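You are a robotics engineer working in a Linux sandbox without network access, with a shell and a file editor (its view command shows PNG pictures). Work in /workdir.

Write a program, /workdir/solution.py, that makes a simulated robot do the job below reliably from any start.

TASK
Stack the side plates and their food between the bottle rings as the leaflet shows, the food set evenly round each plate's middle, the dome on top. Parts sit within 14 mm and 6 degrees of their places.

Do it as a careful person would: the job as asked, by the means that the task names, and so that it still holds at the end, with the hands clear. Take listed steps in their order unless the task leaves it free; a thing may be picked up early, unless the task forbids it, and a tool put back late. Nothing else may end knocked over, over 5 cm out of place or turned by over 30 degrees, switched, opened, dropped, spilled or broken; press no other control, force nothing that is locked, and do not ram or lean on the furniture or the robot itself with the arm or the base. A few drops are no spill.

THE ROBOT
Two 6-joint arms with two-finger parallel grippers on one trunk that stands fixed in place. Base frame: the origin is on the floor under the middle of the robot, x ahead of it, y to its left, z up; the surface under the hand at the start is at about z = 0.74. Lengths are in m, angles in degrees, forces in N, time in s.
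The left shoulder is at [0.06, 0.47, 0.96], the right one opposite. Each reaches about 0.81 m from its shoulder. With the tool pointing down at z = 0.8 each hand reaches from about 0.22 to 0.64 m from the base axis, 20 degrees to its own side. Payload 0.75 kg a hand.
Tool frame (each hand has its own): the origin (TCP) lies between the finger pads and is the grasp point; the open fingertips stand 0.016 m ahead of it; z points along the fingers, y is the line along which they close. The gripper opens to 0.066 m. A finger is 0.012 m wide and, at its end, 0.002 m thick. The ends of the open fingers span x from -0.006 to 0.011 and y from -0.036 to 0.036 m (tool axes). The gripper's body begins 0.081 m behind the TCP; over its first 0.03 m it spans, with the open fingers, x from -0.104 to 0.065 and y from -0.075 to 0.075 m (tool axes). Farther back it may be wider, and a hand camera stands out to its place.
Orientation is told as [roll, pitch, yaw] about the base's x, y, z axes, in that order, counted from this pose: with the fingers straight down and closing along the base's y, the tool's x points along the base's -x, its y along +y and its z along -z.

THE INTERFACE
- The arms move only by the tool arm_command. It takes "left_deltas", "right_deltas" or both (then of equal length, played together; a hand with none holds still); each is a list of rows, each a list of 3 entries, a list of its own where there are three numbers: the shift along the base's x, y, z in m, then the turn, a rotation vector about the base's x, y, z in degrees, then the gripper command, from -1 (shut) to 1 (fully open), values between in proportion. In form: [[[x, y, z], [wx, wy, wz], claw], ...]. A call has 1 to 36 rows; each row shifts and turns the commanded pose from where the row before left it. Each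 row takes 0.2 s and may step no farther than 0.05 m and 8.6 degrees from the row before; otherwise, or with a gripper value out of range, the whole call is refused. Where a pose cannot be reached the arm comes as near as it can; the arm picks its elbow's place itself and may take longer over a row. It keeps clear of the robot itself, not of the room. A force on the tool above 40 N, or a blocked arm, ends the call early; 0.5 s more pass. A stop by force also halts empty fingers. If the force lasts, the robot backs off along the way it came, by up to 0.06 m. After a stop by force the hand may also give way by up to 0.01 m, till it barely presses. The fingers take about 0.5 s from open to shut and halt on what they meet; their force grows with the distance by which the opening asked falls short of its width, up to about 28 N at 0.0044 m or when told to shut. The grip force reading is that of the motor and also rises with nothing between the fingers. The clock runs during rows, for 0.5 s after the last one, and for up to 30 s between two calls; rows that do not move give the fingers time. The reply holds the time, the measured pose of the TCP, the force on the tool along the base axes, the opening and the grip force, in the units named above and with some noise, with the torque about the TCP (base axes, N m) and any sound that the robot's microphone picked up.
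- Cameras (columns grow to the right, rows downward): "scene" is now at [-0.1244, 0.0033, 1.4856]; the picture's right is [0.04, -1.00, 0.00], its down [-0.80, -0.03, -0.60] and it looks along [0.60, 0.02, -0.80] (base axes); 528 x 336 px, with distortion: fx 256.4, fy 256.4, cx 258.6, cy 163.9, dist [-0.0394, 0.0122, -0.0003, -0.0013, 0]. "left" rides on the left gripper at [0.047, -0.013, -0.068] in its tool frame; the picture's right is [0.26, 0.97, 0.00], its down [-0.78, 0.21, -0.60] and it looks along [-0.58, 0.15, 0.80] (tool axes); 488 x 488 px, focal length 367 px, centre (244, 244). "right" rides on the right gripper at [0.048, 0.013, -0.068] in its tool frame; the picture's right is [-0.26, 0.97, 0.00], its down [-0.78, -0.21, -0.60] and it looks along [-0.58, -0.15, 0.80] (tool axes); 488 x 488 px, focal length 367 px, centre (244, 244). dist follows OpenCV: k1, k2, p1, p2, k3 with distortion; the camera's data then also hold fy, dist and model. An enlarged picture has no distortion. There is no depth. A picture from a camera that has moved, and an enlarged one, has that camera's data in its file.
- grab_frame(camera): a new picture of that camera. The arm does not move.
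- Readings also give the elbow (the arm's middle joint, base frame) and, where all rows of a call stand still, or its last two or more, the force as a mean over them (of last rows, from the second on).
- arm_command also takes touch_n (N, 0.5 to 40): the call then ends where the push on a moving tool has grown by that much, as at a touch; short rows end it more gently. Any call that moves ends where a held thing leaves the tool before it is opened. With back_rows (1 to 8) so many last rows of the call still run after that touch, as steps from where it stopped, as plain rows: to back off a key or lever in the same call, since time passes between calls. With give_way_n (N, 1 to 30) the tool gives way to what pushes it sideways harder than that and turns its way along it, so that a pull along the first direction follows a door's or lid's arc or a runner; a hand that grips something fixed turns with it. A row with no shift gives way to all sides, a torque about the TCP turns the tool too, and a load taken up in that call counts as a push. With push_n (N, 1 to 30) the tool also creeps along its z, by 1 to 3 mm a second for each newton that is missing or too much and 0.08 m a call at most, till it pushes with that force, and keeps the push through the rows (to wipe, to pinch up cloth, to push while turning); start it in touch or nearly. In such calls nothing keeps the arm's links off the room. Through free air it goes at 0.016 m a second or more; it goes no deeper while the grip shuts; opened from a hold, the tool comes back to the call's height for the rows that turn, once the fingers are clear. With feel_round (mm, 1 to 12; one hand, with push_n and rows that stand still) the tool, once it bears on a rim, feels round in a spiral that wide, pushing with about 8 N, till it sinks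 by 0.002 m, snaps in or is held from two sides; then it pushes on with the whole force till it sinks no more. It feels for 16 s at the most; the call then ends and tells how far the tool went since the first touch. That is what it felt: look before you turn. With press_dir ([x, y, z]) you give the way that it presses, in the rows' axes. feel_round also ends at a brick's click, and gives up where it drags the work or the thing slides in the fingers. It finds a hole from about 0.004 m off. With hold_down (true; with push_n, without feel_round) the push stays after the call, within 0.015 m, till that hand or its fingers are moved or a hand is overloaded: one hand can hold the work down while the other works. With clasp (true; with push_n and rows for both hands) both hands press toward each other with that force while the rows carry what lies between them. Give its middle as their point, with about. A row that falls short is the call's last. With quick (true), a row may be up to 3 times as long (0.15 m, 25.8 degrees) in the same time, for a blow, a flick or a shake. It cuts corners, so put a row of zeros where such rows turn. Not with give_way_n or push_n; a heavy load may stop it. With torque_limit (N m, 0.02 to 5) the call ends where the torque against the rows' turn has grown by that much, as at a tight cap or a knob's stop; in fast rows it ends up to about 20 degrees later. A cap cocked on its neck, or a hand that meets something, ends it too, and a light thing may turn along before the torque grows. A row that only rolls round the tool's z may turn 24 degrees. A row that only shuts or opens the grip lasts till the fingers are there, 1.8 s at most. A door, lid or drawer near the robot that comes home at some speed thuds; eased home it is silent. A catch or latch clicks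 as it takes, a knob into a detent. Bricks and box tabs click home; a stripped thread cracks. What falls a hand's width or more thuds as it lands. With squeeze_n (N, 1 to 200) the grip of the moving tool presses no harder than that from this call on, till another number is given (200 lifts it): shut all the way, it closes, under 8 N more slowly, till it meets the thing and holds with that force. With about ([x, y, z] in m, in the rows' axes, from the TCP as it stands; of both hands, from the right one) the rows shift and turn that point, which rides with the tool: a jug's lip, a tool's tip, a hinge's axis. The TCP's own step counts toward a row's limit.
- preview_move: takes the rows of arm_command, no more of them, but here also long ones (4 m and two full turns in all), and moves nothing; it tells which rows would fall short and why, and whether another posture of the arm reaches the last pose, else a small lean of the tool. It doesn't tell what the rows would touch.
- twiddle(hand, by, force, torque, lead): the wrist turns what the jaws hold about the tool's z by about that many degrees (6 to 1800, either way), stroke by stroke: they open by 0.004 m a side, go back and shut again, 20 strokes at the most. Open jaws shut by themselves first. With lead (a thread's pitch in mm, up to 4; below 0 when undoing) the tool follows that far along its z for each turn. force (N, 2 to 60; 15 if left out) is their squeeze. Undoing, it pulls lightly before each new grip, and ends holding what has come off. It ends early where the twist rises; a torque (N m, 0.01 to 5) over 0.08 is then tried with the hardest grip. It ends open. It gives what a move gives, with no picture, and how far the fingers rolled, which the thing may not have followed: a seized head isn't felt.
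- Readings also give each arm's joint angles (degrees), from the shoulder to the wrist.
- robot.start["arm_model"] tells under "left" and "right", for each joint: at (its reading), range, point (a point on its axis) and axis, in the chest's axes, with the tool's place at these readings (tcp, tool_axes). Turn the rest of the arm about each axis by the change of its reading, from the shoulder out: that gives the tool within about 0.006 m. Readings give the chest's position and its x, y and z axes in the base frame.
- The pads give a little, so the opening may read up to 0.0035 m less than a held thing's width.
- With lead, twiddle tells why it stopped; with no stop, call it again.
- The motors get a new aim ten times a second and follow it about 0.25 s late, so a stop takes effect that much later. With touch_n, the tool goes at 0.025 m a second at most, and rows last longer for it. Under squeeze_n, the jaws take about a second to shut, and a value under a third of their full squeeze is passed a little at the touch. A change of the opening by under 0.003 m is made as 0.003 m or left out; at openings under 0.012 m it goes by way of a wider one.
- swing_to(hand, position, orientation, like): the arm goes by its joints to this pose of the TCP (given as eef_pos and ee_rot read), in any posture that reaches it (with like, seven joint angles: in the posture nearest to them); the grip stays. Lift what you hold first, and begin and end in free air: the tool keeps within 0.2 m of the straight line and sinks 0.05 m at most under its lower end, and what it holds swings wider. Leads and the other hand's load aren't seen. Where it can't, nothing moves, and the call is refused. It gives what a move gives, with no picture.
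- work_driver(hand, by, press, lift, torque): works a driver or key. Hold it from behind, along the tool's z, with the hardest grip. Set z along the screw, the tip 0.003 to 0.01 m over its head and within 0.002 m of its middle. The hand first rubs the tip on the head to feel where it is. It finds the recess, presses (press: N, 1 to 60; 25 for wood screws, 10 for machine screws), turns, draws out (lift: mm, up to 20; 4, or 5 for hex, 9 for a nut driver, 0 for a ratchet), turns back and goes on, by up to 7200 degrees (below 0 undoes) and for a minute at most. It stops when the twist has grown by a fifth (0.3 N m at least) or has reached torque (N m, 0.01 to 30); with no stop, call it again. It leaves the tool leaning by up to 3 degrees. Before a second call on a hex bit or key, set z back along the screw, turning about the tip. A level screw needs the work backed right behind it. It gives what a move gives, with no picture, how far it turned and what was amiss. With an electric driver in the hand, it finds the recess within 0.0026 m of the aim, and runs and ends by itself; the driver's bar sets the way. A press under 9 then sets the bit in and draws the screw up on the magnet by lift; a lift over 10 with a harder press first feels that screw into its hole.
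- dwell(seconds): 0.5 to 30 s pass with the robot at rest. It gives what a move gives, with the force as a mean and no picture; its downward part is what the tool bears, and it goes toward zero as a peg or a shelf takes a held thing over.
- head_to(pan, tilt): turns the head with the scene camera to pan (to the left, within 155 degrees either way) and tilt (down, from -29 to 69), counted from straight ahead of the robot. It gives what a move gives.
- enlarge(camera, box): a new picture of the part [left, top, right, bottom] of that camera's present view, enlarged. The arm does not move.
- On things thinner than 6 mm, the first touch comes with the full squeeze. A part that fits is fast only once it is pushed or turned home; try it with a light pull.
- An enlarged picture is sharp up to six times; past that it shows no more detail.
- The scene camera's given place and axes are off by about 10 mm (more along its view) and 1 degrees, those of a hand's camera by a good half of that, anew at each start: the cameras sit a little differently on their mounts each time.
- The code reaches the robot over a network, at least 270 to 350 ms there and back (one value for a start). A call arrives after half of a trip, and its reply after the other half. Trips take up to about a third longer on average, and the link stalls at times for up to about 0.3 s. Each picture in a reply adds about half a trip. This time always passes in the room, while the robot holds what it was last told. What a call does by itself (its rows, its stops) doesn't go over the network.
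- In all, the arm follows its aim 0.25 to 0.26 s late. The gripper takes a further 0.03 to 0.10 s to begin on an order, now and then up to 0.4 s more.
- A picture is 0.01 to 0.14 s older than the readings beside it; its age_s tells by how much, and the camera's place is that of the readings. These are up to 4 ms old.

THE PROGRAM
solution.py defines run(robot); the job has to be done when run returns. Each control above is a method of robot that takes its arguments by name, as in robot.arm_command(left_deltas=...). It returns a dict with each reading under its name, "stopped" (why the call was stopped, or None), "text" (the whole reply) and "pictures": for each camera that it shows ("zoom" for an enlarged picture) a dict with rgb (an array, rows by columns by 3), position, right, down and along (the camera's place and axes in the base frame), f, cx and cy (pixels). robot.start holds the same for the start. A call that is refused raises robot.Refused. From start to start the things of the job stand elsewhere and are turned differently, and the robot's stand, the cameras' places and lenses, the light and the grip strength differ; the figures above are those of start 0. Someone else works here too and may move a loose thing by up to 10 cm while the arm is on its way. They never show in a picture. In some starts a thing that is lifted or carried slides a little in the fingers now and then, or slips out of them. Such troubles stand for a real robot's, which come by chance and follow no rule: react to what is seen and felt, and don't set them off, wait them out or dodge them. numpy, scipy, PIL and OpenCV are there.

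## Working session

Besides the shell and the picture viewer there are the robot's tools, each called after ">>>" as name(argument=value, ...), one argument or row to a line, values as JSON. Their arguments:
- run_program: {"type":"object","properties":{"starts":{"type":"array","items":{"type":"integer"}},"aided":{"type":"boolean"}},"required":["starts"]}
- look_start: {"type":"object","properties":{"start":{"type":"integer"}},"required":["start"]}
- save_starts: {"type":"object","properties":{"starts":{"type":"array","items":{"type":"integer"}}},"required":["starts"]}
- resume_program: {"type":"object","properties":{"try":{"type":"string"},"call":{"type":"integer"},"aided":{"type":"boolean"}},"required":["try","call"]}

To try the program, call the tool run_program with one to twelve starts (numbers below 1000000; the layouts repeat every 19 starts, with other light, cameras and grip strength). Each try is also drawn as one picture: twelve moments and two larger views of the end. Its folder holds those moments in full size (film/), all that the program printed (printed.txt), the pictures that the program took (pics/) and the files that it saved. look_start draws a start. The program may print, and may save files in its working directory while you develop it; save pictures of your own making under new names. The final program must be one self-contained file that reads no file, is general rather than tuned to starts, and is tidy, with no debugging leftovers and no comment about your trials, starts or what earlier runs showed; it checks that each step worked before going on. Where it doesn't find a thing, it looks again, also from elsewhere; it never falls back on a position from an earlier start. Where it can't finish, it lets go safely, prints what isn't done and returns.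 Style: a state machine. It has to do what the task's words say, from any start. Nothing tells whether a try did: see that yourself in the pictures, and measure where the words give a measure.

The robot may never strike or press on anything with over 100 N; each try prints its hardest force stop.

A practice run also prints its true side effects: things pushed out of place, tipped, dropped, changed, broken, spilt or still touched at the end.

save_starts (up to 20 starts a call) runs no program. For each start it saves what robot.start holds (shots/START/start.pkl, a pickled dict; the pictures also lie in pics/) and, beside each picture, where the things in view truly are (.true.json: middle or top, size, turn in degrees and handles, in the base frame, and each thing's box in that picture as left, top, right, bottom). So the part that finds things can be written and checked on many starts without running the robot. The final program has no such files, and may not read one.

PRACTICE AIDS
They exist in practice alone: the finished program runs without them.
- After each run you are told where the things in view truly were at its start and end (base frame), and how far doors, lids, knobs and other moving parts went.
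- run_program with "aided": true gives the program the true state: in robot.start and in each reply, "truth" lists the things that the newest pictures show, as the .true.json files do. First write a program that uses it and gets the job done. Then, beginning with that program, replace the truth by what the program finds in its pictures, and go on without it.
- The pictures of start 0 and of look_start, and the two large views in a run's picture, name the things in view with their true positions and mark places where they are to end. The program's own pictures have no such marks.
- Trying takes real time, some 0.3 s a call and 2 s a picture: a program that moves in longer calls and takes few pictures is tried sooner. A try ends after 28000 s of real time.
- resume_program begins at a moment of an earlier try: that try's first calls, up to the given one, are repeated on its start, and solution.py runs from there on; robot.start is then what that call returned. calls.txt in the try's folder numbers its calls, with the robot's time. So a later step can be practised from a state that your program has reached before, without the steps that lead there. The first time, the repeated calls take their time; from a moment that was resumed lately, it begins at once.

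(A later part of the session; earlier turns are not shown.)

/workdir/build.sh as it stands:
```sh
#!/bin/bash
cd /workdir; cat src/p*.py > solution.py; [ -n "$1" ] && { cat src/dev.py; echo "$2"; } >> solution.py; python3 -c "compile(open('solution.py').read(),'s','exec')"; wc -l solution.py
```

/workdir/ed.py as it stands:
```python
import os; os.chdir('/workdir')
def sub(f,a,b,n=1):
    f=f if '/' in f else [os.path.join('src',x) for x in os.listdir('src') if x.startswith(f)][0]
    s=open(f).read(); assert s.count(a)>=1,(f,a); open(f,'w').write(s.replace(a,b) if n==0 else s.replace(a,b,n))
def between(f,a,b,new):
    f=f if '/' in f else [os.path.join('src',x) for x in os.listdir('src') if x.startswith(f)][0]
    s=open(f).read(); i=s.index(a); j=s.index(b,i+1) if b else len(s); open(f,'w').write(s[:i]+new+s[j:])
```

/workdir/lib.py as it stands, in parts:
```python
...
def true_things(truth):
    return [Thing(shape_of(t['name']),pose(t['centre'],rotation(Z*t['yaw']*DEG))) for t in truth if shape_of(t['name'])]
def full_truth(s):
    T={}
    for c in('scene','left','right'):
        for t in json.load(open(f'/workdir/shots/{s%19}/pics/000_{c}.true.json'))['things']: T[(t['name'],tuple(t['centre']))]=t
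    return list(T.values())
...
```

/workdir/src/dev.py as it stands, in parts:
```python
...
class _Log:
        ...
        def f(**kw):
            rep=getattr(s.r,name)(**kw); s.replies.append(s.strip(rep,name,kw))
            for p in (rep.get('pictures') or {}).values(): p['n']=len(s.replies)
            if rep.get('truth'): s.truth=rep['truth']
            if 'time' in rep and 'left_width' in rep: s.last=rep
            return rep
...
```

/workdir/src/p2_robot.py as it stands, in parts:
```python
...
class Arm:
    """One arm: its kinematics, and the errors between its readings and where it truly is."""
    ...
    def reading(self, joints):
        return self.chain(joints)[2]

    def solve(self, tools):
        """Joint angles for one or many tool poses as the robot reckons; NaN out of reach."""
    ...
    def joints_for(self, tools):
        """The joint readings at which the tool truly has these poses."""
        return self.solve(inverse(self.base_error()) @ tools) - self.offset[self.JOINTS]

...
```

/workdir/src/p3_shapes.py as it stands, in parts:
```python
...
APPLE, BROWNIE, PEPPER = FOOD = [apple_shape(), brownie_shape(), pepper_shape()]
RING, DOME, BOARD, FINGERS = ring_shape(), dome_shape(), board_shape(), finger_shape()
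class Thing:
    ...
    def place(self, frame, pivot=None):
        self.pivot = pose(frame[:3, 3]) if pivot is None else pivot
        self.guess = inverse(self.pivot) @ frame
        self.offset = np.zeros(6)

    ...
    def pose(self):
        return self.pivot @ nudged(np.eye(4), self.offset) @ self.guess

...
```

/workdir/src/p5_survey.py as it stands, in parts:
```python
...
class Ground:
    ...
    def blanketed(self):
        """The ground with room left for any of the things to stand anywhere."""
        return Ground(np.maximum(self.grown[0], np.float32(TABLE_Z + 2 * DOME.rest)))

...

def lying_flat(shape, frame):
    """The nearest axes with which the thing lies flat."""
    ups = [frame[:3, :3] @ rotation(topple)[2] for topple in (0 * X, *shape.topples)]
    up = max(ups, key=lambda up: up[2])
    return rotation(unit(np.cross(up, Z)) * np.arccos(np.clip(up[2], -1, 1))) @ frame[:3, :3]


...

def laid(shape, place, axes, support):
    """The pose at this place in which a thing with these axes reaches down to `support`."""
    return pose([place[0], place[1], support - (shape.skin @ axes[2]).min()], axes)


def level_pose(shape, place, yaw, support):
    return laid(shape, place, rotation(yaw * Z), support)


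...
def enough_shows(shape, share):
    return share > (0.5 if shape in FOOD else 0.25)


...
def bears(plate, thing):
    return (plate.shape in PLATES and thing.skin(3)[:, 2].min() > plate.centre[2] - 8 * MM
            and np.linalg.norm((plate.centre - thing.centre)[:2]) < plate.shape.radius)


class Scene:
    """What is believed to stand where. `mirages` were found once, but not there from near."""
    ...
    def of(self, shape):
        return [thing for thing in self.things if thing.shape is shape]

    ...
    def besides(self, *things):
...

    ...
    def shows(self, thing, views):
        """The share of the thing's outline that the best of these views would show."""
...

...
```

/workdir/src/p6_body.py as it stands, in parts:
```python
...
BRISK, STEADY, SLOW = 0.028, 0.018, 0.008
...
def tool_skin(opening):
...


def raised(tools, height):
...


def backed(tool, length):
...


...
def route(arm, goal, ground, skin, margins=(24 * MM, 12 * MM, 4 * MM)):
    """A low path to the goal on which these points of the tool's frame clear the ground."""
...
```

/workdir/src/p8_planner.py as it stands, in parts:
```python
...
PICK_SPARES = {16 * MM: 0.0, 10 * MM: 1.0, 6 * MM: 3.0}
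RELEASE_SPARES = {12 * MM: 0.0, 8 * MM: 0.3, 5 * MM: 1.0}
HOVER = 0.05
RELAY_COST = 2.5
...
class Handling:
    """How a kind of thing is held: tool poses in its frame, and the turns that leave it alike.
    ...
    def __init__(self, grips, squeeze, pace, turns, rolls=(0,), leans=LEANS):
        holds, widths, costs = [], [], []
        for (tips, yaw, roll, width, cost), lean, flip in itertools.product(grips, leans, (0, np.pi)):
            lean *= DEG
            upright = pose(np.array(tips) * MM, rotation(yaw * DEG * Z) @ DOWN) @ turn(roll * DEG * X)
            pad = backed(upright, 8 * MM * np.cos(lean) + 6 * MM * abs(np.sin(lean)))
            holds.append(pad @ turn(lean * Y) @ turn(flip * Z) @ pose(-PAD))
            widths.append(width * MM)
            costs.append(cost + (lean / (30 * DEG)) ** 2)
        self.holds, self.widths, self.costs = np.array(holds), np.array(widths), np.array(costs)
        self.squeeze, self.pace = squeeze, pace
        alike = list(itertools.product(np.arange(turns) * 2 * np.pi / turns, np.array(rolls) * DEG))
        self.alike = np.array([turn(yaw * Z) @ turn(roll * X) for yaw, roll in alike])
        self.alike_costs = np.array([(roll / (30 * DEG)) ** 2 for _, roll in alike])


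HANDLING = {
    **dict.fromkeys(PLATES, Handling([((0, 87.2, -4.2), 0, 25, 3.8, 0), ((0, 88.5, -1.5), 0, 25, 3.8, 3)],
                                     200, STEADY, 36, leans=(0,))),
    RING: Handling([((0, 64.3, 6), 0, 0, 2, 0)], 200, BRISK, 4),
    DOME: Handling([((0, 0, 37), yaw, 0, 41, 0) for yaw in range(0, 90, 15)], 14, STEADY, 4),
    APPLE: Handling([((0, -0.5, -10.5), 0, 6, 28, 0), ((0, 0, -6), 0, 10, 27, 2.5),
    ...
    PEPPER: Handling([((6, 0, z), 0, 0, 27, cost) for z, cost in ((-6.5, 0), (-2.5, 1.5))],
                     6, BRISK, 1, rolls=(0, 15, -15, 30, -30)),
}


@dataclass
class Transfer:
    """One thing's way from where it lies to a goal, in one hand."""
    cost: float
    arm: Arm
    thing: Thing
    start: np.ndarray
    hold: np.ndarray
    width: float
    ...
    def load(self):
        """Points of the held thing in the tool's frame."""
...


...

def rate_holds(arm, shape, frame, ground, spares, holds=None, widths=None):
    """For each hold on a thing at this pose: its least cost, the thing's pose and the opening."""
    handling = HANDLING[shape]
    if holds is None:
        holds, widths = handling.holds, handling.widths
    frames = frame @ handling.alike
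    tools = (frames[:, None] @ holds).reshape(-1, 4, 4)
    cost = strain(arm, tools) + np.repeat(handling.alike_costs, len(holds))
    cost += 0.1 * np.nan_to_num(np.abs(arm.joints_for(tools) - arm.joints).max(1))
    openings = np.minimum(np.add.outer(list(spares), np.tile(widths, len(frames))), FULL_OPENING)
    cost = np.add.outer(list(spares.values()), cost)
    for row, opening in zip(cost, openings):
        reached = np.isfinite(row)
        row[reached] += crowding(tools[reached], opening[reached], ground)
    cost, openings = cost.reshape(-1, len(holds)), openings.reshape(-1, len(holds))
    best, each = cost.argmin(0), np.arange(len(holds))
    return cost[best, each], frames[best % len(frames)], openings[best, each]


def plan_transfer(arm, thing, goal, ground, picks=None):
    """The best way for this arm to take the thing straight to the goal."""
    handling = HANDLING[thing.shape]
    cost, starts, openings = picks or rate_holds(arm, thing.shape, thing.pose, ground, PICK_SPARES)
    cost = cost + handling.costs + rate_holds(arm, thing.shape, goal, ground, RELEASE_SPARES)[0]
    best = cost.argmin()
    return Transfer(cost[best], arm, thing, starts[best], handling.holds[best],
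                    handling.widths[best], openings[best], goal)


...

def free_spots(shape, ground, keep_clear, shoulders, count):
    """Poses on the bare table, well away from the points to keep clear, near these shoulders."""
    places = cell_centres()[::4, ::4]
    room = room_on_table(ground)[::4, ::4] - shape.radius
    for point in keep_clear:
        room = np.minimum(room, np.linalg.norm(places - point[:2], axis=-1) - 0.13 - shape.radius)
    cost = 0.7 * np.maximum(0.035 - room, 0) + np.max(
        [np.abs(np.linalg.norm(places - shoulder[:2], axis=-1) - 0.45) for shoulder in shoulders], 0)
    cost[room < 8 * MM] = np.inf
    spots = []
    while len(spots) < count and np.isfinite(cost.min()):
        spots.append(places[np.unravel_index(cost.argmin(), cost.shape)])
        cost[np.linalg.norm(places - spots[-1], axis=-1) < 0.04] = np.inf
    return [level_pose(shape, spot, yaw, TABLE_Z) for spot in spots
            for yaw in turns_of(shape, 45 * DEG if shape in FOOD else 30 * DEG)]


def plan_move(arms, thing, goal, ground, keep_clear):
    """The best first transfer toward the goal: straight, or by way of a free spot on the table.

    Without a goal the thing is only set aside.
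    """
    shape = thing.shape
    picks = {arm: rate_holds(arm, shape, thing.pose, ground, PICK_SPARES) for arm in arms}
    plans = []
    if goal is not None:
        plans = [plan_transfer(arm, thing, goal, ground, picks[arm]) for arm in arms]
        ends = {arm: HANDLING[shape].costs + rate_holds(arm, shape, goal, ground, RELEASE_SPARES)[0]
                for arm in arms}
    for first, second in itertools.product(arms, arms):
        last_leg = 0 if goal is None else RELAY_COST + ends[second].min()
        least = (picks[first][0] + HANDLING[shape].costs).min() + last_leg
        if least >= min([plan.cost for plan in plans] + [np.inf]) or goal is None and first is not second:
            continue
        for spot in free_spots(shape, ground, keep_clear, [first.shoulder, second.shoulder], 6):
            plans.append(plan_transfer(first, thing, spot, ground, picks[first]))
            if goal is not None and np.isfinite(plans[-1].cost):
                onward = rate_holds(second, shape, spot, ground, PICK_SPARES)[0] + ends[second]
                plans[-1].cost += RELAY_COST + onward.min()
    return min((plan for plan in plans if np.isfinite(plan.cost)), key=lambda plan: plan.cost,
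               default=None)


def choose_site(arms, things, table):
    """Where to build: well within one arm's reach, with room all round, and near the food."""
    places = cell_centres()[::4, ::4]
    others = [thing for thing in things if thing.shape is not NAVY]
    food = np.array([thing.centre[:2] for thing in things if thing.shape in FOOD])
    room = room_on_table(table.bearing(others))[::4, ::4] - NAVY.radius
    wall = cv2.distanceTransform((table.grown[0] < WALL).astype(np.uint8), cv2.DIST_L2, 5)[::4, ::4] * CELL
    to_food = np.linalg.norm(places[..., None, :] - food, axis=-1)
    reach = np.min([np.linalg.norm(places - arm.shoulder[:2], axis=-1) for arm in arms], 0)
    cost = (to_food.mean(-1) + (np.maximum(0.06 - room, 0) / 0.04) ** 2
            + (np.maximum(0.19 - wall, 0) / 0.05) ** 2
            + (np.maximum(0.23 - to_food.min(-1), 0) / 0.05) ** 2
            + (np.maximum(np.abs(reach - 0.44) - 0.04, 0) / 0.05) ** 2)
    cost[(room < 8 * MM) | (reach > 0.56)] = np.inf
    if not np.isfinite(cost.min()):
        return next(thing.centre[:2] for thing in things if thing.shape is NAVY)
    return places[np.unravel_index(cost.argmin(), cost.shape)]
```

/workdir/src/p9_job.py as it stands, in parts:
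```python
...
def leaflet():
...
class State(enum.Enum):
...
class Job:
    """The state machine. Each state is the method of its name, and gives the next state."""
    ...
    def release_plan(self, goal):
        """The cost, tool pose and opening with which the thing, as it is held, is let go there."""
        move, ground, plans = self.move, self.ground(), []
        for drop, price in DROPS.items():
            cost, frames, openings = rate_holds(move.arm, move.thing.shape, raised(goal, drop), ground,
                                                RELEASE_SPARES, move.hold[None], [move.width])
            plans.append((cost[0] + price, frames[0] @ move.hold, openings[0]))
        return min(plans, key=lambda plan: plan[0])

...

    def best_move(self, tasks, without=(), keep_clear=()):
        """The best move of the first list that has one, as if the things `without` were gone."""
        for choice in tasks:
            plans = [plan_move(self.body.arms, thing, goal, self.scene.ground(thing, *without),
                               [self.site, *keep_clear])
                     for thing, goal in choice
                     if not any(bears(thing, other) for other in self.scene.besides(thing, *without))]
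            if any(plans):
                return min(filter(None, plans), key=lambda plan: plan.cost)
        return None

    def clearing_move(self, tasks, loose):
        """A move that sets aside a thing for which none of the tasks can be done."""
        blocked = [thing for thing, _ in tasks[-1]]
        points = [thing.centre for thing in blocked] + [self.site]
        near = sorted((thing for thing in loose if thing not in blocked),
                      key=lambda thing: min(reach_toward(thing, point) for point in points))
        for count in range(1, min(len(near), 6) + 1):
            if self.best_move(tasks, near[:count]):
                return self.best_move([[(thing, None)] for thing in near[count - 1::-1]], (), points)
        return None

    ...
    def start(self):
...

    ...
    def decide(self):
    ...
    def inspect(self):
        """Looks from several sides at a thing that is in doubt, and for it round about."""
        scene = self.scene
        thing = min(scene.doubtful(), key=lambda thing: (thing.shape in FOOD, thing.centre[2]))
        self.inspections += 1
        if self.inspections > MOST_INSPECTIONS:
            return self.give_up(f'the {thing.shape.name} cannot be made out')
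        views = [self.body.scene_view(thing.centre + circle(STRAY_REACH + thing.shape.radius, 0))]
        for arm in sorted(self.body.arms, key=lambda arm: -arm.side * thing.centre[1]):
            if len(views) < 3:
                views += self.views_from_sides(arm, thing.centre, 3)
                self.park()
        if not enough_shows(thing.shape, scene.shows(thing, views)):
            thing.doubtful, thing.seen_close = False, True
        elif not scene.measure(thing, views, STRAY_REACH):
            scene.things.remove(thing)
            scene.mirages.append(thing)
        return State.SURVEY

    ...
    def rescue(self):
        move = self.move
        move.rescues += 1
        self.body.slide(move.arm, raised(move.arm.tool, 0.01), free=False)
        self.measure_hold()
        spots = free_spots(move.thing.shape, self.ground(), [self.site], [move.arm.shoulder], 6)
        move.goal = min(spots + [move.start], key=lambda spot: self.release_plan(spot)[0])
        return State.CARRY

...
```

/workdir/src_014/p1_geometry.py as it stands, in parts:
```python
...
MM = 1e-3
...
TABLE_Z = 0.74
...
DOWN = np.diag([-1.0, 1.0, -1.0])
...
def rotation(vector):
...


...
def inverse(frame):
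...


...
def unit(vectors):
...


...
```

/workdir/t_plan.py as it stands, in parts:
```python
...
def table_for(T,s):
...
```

```bash
cd /workdir && python3 - <<'E'
from ed import *
sub('p9','''        if not enough_shows(thing.shape, scene.shows(thing, views)):
            thing.doubtful, thing.seen_close = False, True
''','''        if thing.seen_close and not enough_shows(thing.shape, scene.shows(thing, views)):
            thing.doubtful = False
''')
between('p5','def lying_flat','def laid','''def topple_of(shape, frame):
    """The turn from upright to the way of lying that this pose is nearest to."""
    return max((0 * X, *shape.topples), key=lambda topple: frame[2, :3] @ rotation(topple)[2])


def lying_flat(shape, frame):
    """The nearest axes with which the thing lies flat."""
    up = frame[:3, :3] @ rotation(topple_of(shape, frame))[2]
    return rotation(unit(np.cross(up, Z)) * np.arccos(np.clip(up[2], -1, 1))) @ frame[:3, :3]


def is_toppled(thing):
    return topple_of(thing.shape, thing.pose).any()


''')
sub('p8','8 * MM * np.cos(lean) + 6 * MM * abs(np.sin(lean))','8 * MM * abs(np.cos(lean)) + 6 * MM * abs(np.sin(lean))')
sub('p8','''                     6, BRISK, 1, rolls=(0, 15, -15, 30, -30)),
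}
''','''                     6, BRISK, 1, rolls=(0, 15, -15, 30, -30)),
}
RIGHTING = {
    APPLE: Handling([((0, -8, -16.5), 90, 0, 56, 0)], 6, BRISK, 1, leans=(81, -81, 124, -124)),
    BROWNIE: Handling([((0, 0, -8), 90, 0, 45, 0), ((0, 0, -8), 0, 0, 34, 0)], 3.5, BRISK, 2,
                      leans=(58, -58, 90, -90)),
}


def handling_of(thing):
    return (RIGHTING if is_toppled(thing) else HANDLING)[thing.shape]
''')
between('p8','def rate_holds','    frames = frame @','''def rate_holds(arm, handling, frame, ground, spares, holds=None, widths=None):
    """For each hold on a thing at this pose: its least cost, the thing's pose and the opening."""
    if holds is None:
        holds, widths = handling.holds, handling.widths
''')
sub('p8','''    handling = HANDLING[thing.shape]
    cost, starts, openings = picks or rate_holds(arm, thing.shape, thing.pose, ground, PICK_SPARES)
    cost = cost + handling.costs + rate_holds(arm, thing.shape, goal, ground, RELEASE_SPARES)[0]
''','''    handling = handling_of(thing)
    cost, starts, openings = picks or rate_holds(arm, handling, thing.pose, ground, PICK_SPARES)
    cost = cost + handling.costs + rate_holds(arm, handling, goal, ground, RELEASE_SPARES)[0]
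''')
sub('p8','def free_spots(shape, ground, keep_clear, shoulders, count):','def free_spots(shape, ground, keep_clear, shoulders, topple=0 * X):')
sub('p8','while len(spots) < count and','while len(spots) < 6 and')
sub('p8','''    return [level_pose(shape, spot, yaw, TABLE_Z) for spot in spots
''','''    return [laid(shape, spot, rotation(yaw * Z) @ rotation(topple), TABLE_Z) for spot in spots
''')
between('p8','def plan_move','def choose_site','''def cheapest(plans):
    return min((plan for plan in plans if plan and np.isfinite(plan.cost)),
               key=lambda plan: plan.cost, default=None)


def plan_move(arms, thing, goal, ground, keep_clear):
    """The best first transfer toward the goal: straight, or by way of a free spot on the table.

    Without a goal the thing is only set aside.
    """
    handling, topple = handling_of(thing), topple_of(thing.shape, thing.pose)
    picks = {arm: rate_holds(arm, handling, thing.pose, ground, PICK_SPARES) for arm in arms}
    plans, ends, pairs = [], dict.fromkeys(arms, np.zeros(1)), zip(arms, arms)
    if goal is not None:
        plans = [plan_transfer(arm, thing, goal, ground, picks[arm]) for arm in arms]
        ends = {arm: rate_holds(arm, handling, goal, ground, RELEASE_SPARES)[0] + handling.costs
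                + RELAY_COST for arm in arms}
        pairs = itertools.product(arms, arms)
    for first, second in pairs:
        least = (picks[first][0] + handling.costs).min() + ends[second].min()
        if least >= min([plan.cost for plan in plans] + [np.inf]):
            continue
        shoulders = [first.shoulder, second.shoulder]
        for spot in free_spots(thing.shape, ground, keep_clear, shoulders, topple):
            plans.append(plan_transfer(first, thing, spot, ground, picks[first]))
            if goal is not None and np.isfinite(plans[-1].cost):
                onward = rate_holds(second, handling, spot, ground, PICK_SPARES)[0] + ends[second]
                plans[-1].cost += onward.min()
    return cheapest(plans)


def plan_righting(arms, thing, ground, keep_clear):
    """The best first transfer toward tipping a toppled piece so far that it drops flat."""
    plans, lean = [], 0.3 * topple_of(thing.shape, thing.pose)
    for arm in arms:
        spots = free_spots(thing.shape, ground, keep_clear, [arm.shoulder], lean)
        spots.sort(key=lambda spot: rate_holds(arm, handling_of(thing), spot, ground,
                                               RELEASE_SPARES)[0].min())
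        plans += [plan_move(arms, thing, spot, ground, keep_clear) for spot in spots[:2]]
    return cheapest(plans)


''')
between('p9','    def best_move','    def clearing_move','''    def best_move(self, tasks, without=(), keep_clear=()):
        """The best move of the first list that has one, as if the things `without` were gone."""
        scene, arms, keep_clear = self.scene, self.body.arms, [self.site, *keep_clear]
        for choice in tasks:
            plans = []
            for thing, goal in choice:
                if not any(bears(thing, other) for other in scene.besides(thing, *without)):
                    ground = scene.ground(thing, *without)
                    plans.append(plan_righting(arms, thing, ground, keep_clear) if is_toppled(thing)
                                 else plan_move(arms, thing, goal, ground, keep_clear))
            if any(plans):
                return cheapest(plans)
        return None

''')
sub('p9','''            cost, frames, openings = rate_holds(move.arm, move.thing.shape, raised(goal, drop), ground,
                                                RELEASE_SPARES, move.hold[None], [move.width])
''','''            cost, frames, openings = rate_holds(
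                move.arm, HANDLING[move.thing.shape], raised(goal, drop), ground, RELEASE_SPARES,
                move.hold[None], [move.width])
''')
sub('p9','[move.arm.shoulder], 6)','[move.arm.shoulder])')
sub('src/dev.py','','') if False else None
E
cat t_plan.py | head -20; grep -n "rate_holds\|free_spots" src/*.py | grep -v p8
cat > t_right.py <<'E'
from t_plan import *
class FB: pass
def mk(s):
    job=Job.__new__(Job); b=job.body=FB(); b.arms=[Arm('left',1),Arm('right',-1)]
    for a in b.arms: a.joints=a.solve(pose([.29,.36*a.side,1.16],DOWN))
    job.scene=Scene(); job.scene.things=T=true_things(full_truth(s)); job.scene.table=table_for(T,s)
    job.places=leaflet(); job.site=None; job.move=None; job.holding=False; job.place=None; job.moves=job.inspections=job.searches=job.mishaps=0; job.trouble=None
    return job
def play(job,hook=None):
    out=[]; rest=lambda a:a.solve(pose([.29,.36*a.side,1.16],DOWN))
    for t in job.scene.things: t.seen_close=True
    while job.decide() is State.APPROACH:
        m=job.move; a=m.arm; g=m.start@m.hold; tag=''; top=is_toppled(m.thing)
        p1=route(a,backed(g,HOVER),job.scene.ground(),tool_skin(.066)); a.joints=a.joints_for(raised(g,.03)); job.holding=True; a.opening=m.width
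        c,tool,op=job.release_plan(m.goal); p2=route(a,raised(tool,.035),job.ground(),np.vstack([tool_skin(a.opening),m.load()]))
        a.joints=a.joints_for(backed(tool,HOVER)); job.holding=False; f=tool@inverse(m.hold); a.opening=.066
        if top: f=laid(m.thing.shape,f[:3,3],lying_flat(m.thing.shape,f),TABLE_Z)
        m.thing.place(f)
        p3=route(a,a.reading(rest(a)),job.ground().blanketed(),tool_skin(.066),(0.05, 0.024, 0.012, 0.004))
        if p1 is None or p2 is None or p3 is None or not np.isfinite(c): tag='!!%d%d%d'%(p1 is None,p2 is None,p3 is None)
        a.joints=rest(a)
        out.append('%s%s%s%.0f%s'%(m.thing.shape.name[:2] if m.thing.shape is not RING else 'ri',a.name[0].upper(),('T' if is_toppled(m.thing) else 'U') if top else '>' if np.linalg.norm(m.goal[:2,3]-job.site)>.06 else '=',m.cost,tag))
        if hook: hook(job,m)
    return out
if __name__=='__main__':
  rng=np.random.default_rng(int(sys.argv[1]))
  for s in range(int(sys.argv[1]),19,2):
    job=mk(s); t0=time.time()
    for sh in (APPLE,BROWNIE):
        t=job.scene.of(sh)[rng.integers(2)]
        t.place(laid(sh,t.centre,rotation(rng.uniform(-3,3)*Z)@rotation(sh.topples[rng.integers(len(sh.topples))]),TABLE_Z+.01))
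    out=play(job); print(s,'%.0fs'%(time.time()-t0),len(out),' '.join(out),job.trouble,flush=True)
E
(python3 t_right.py 0 > v/a1.txt 2>&1 &  python3 t_right.py 1 > v/a2.txt 2>&1; wait); cat v/a1.txt v/a2.txt
```

```text
from lib import *
def table_for(T,s):
    c=cell_centres(); h=np.full(MAP_SHAPE,TABLE_Z,np.float32); navy=[t for t in T if t.shape is NAVY][0]
    wall=-.67 if s in(4,5,9,10,13,15) else -.83; front=min(t.skin()[:,0].min() for t in T if t.shape is BOARD)-.1
    h[c[...,0]<front]=FLOOR; h[(c[...,1]<wall)|(c[...,1]>wall+1.34)]=WALL
    h[(c[...,0]>navy.centre[0]+.15)&(abs(c[...,1]-navy.centre[1]-.32)<.22)]=WALL
    return Ground(h)
if __name__=='__main__':
  ims=[]
  arms=[Arm('left',1),Arm('right',-1)]
  for a in arms: a.joints=a.solve(pose([.29,.36*a.side,1.16],DOWN))
  for s in range(19):
    T=true_things(full_truth(s)); tb=table_for(T,s); site=choose_site(arms,T,tb); g=tb.bearing(T)
    im=cv2.cvtColor(((g.grown[0]-.72)*2000).clip(0,255).astype(np.uint8),cv2.COLOR_GRAY2RGB)
    if site is not None:
        i,j=Ground.cells(site); cv2.circle(im,(int(j),int(i)),48,(255,0,0),2); print(s,site,np.linalg.norm(site-arms[1].shoulder[:2]).round(3),(room_on_table(tb.bearing([t for t in T if t.shape is not NAVY]))[i,j]-.0955).round(3))
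    ims.append(np.ascontiguousarray(im[90:420,100:900][::-1,::-1]))
  mont(ims,4,'v/o.png',(480,198))
src/p9_job.py:158:            cost, frames, openings = rate_holds(
src/p9_job.py:429:        spots = free_spots(move.thing.shape, self.ground(), [self.site], [move.arm.shoulder])
0 37s 19 naR=2 apR=1 apR=1 apRT32 apLU12 apR=2 riL>3 riR=1 paL>6 paR=2 brR=0 brRU6 brR=1 riL>3 riR=0 paR=2 peR=0 peR=4 doR=0 None
2 26s 17 naR=2 apR=1 apR=1 apRU12 apR=7 riR=3 paL>6 paR=2 brR=0 brRU7 brR=1 riL>4 riR=2 paR=2 peR=1 peR=2 doR=0 None
4 45s 22 naR=3 apR=2 apL>13 apR=2 apLT34 apLU14 apL>14 apR=2 riL>8 riR=3 paL>7 paR=2 brR=1 brRT29 brRU14 brR=0 riL>8 riR=3 paR=2 peR=1 peR=1 doR=0 None
6 42s 18 naR=2 apR=1 apR=5 apRT32 apLU12 apR=6 riR=1 paL>6 paR=2 brR=0 brRU7 brR=1 riL>3 riR=0 paR=2 peR=1 peR=1 doR=0 None
8 37s 18 naR=2 apR=1 apR=1 apRU13 apR=1 riR=1 paL>6 paR=2 brR=0 brRT19 brRU6 brR=0 riL>3 riR=1 paR=2 peR=0 peR=1 doR=0 None
10 46s 22 naR=2 apR=2 apR>8 apR=1 apLT33 apLU13 apL>14 apR=2 riL>8 riR=3 paL>7 paR=2 brR=0 brLU8 brL>8 brR=0 riL>8 riR=3 paR=2 peR=1 peR=1 doR=0 None
12 28s 17 naR=2 apR=1 apR=1 apRU17 apR=7 riR=2 paL>6 paR=2 brR=0 brRU6 brR=0 riL>3 riR=1 paR=2 peR=0 peR=1 doR=0 None
14 36s 18 naR=2 apR=1 apR=2 apRT33 apRU13 apR=5 riR=1 paL>6 paR=2 brR=0 brRU6 brR=0 riL>4 riR=1 paR=2 peR=0 peR=3 doR=0 None
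16 31s 18 naR=2 apR=1 apR=1 apRT33 apRU12 apR=9 riR=1 paL>6 paR=2 brR=0 brRU7 brR=0 riL>3 riR=0 paR=2 peR=0 peR=1 doR=0 None
18 28s 17 naR=2 apR=1 apR=3 apRU13 apR=7 riR=1 paL>6 paR=2 brR=0 brRU7 brR=1 riL>3 riR=0 paR=2 peR=0 peR=1 doR=0 None
1 31s 17 naR=2 apR=1 apR=4 apRU14 apR=5 riR=2 paL>6 paR=2 brR=0 brRU8 brR=0 riL>4 riR=1 paR=2 peR=1 peR=1 doR=0 None
3 28s 18 naR=2 apR=1 apR=1 apRT33 apRU12 apR=7 riR=3 paL>6 paR=2 brR=0 brRU7 brR=0 riL>3 riR=1 paR=2 peR=0 peR=3 doR=0 None
5 42s 21 naR=2 apR=2 apR=10 apLT33 apLU13 apL>11 apR=2 riL>5 riR=1 paL>6 paR=2 brR=0 brLU7 brL>6 brR=1 riL>5 riR=1 paR=2 peR=1 peR=1 doR=0 None
7 32s 18 naR=2 apR=1 apR=5 apRT35 apRU13 apR=9 riR=2 paL>6 paR=2 brR=0 brRU7 brR=0 riL>4 riR=1 paR=2 peR=0 peR=1 doR=0 None
9 48s 22 naR=2 apR=2 apL>12 apR=0 apLT33 apLU12 apL>11 apR=1 riL>8 riR=3 paL>7 paR=2 brR=0 brLU7 brL>3 brR=0 riL>8 riR=3 paR=2 peR=1 peR=1 doR=0 None
11 107s 24 naR>7 naL=3 apL=3 apR>4 apL=1 apRU13 apR>4 apL=1 riL=0 paL=2 brR>3 brL=0 brRU6 brR>3 brL=0 riL=0 paR>6 paL=2 peR>4 peL=1 peR>4 peL=1 doR>3 doL=0 None
13 45s 21 naR=2 apR=1 apL>13 apR=2 apLT35 apRU14 apR=1 riL>5 riR=1 paL>6 paR=2 brR=0 brLU6 brL>6 brR=0 riL>5 riR=1 paR=2 peR=1 peR=1 doR=0 None
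15 32s 19 naR=3 apR=1 apR=3 apLU13 apL>12 apR=3 riL>7 riR=4 paL>7 paR=2 brR=0 brRU6 brR=1 riL>7 riR=4 paR=2 peR=3 peR=3 doR=0 None
17 39s 18 naR=2 apR=1 apR=5 apRT32 apRU12 apR=1 riL>3 riR=1 paR=3 brR=0 brRU6 brR=0 riL>3 riR=0 paR=2 peR=0 peR=1 doR=0 None
```

```bash
cd /workdir && ./build.sh dev && (nohup sh -c 'for i in $(seq 1 40); do sleep 45; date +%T; free -m | sed -n 2p; ps -eo rss,pcpu,comm --sort=-rss | head -4 | tail -3 | tr "\n" " "; echo; done' > v/mem.txt 2>&1 &)
```

```text
2320 solution.py
```

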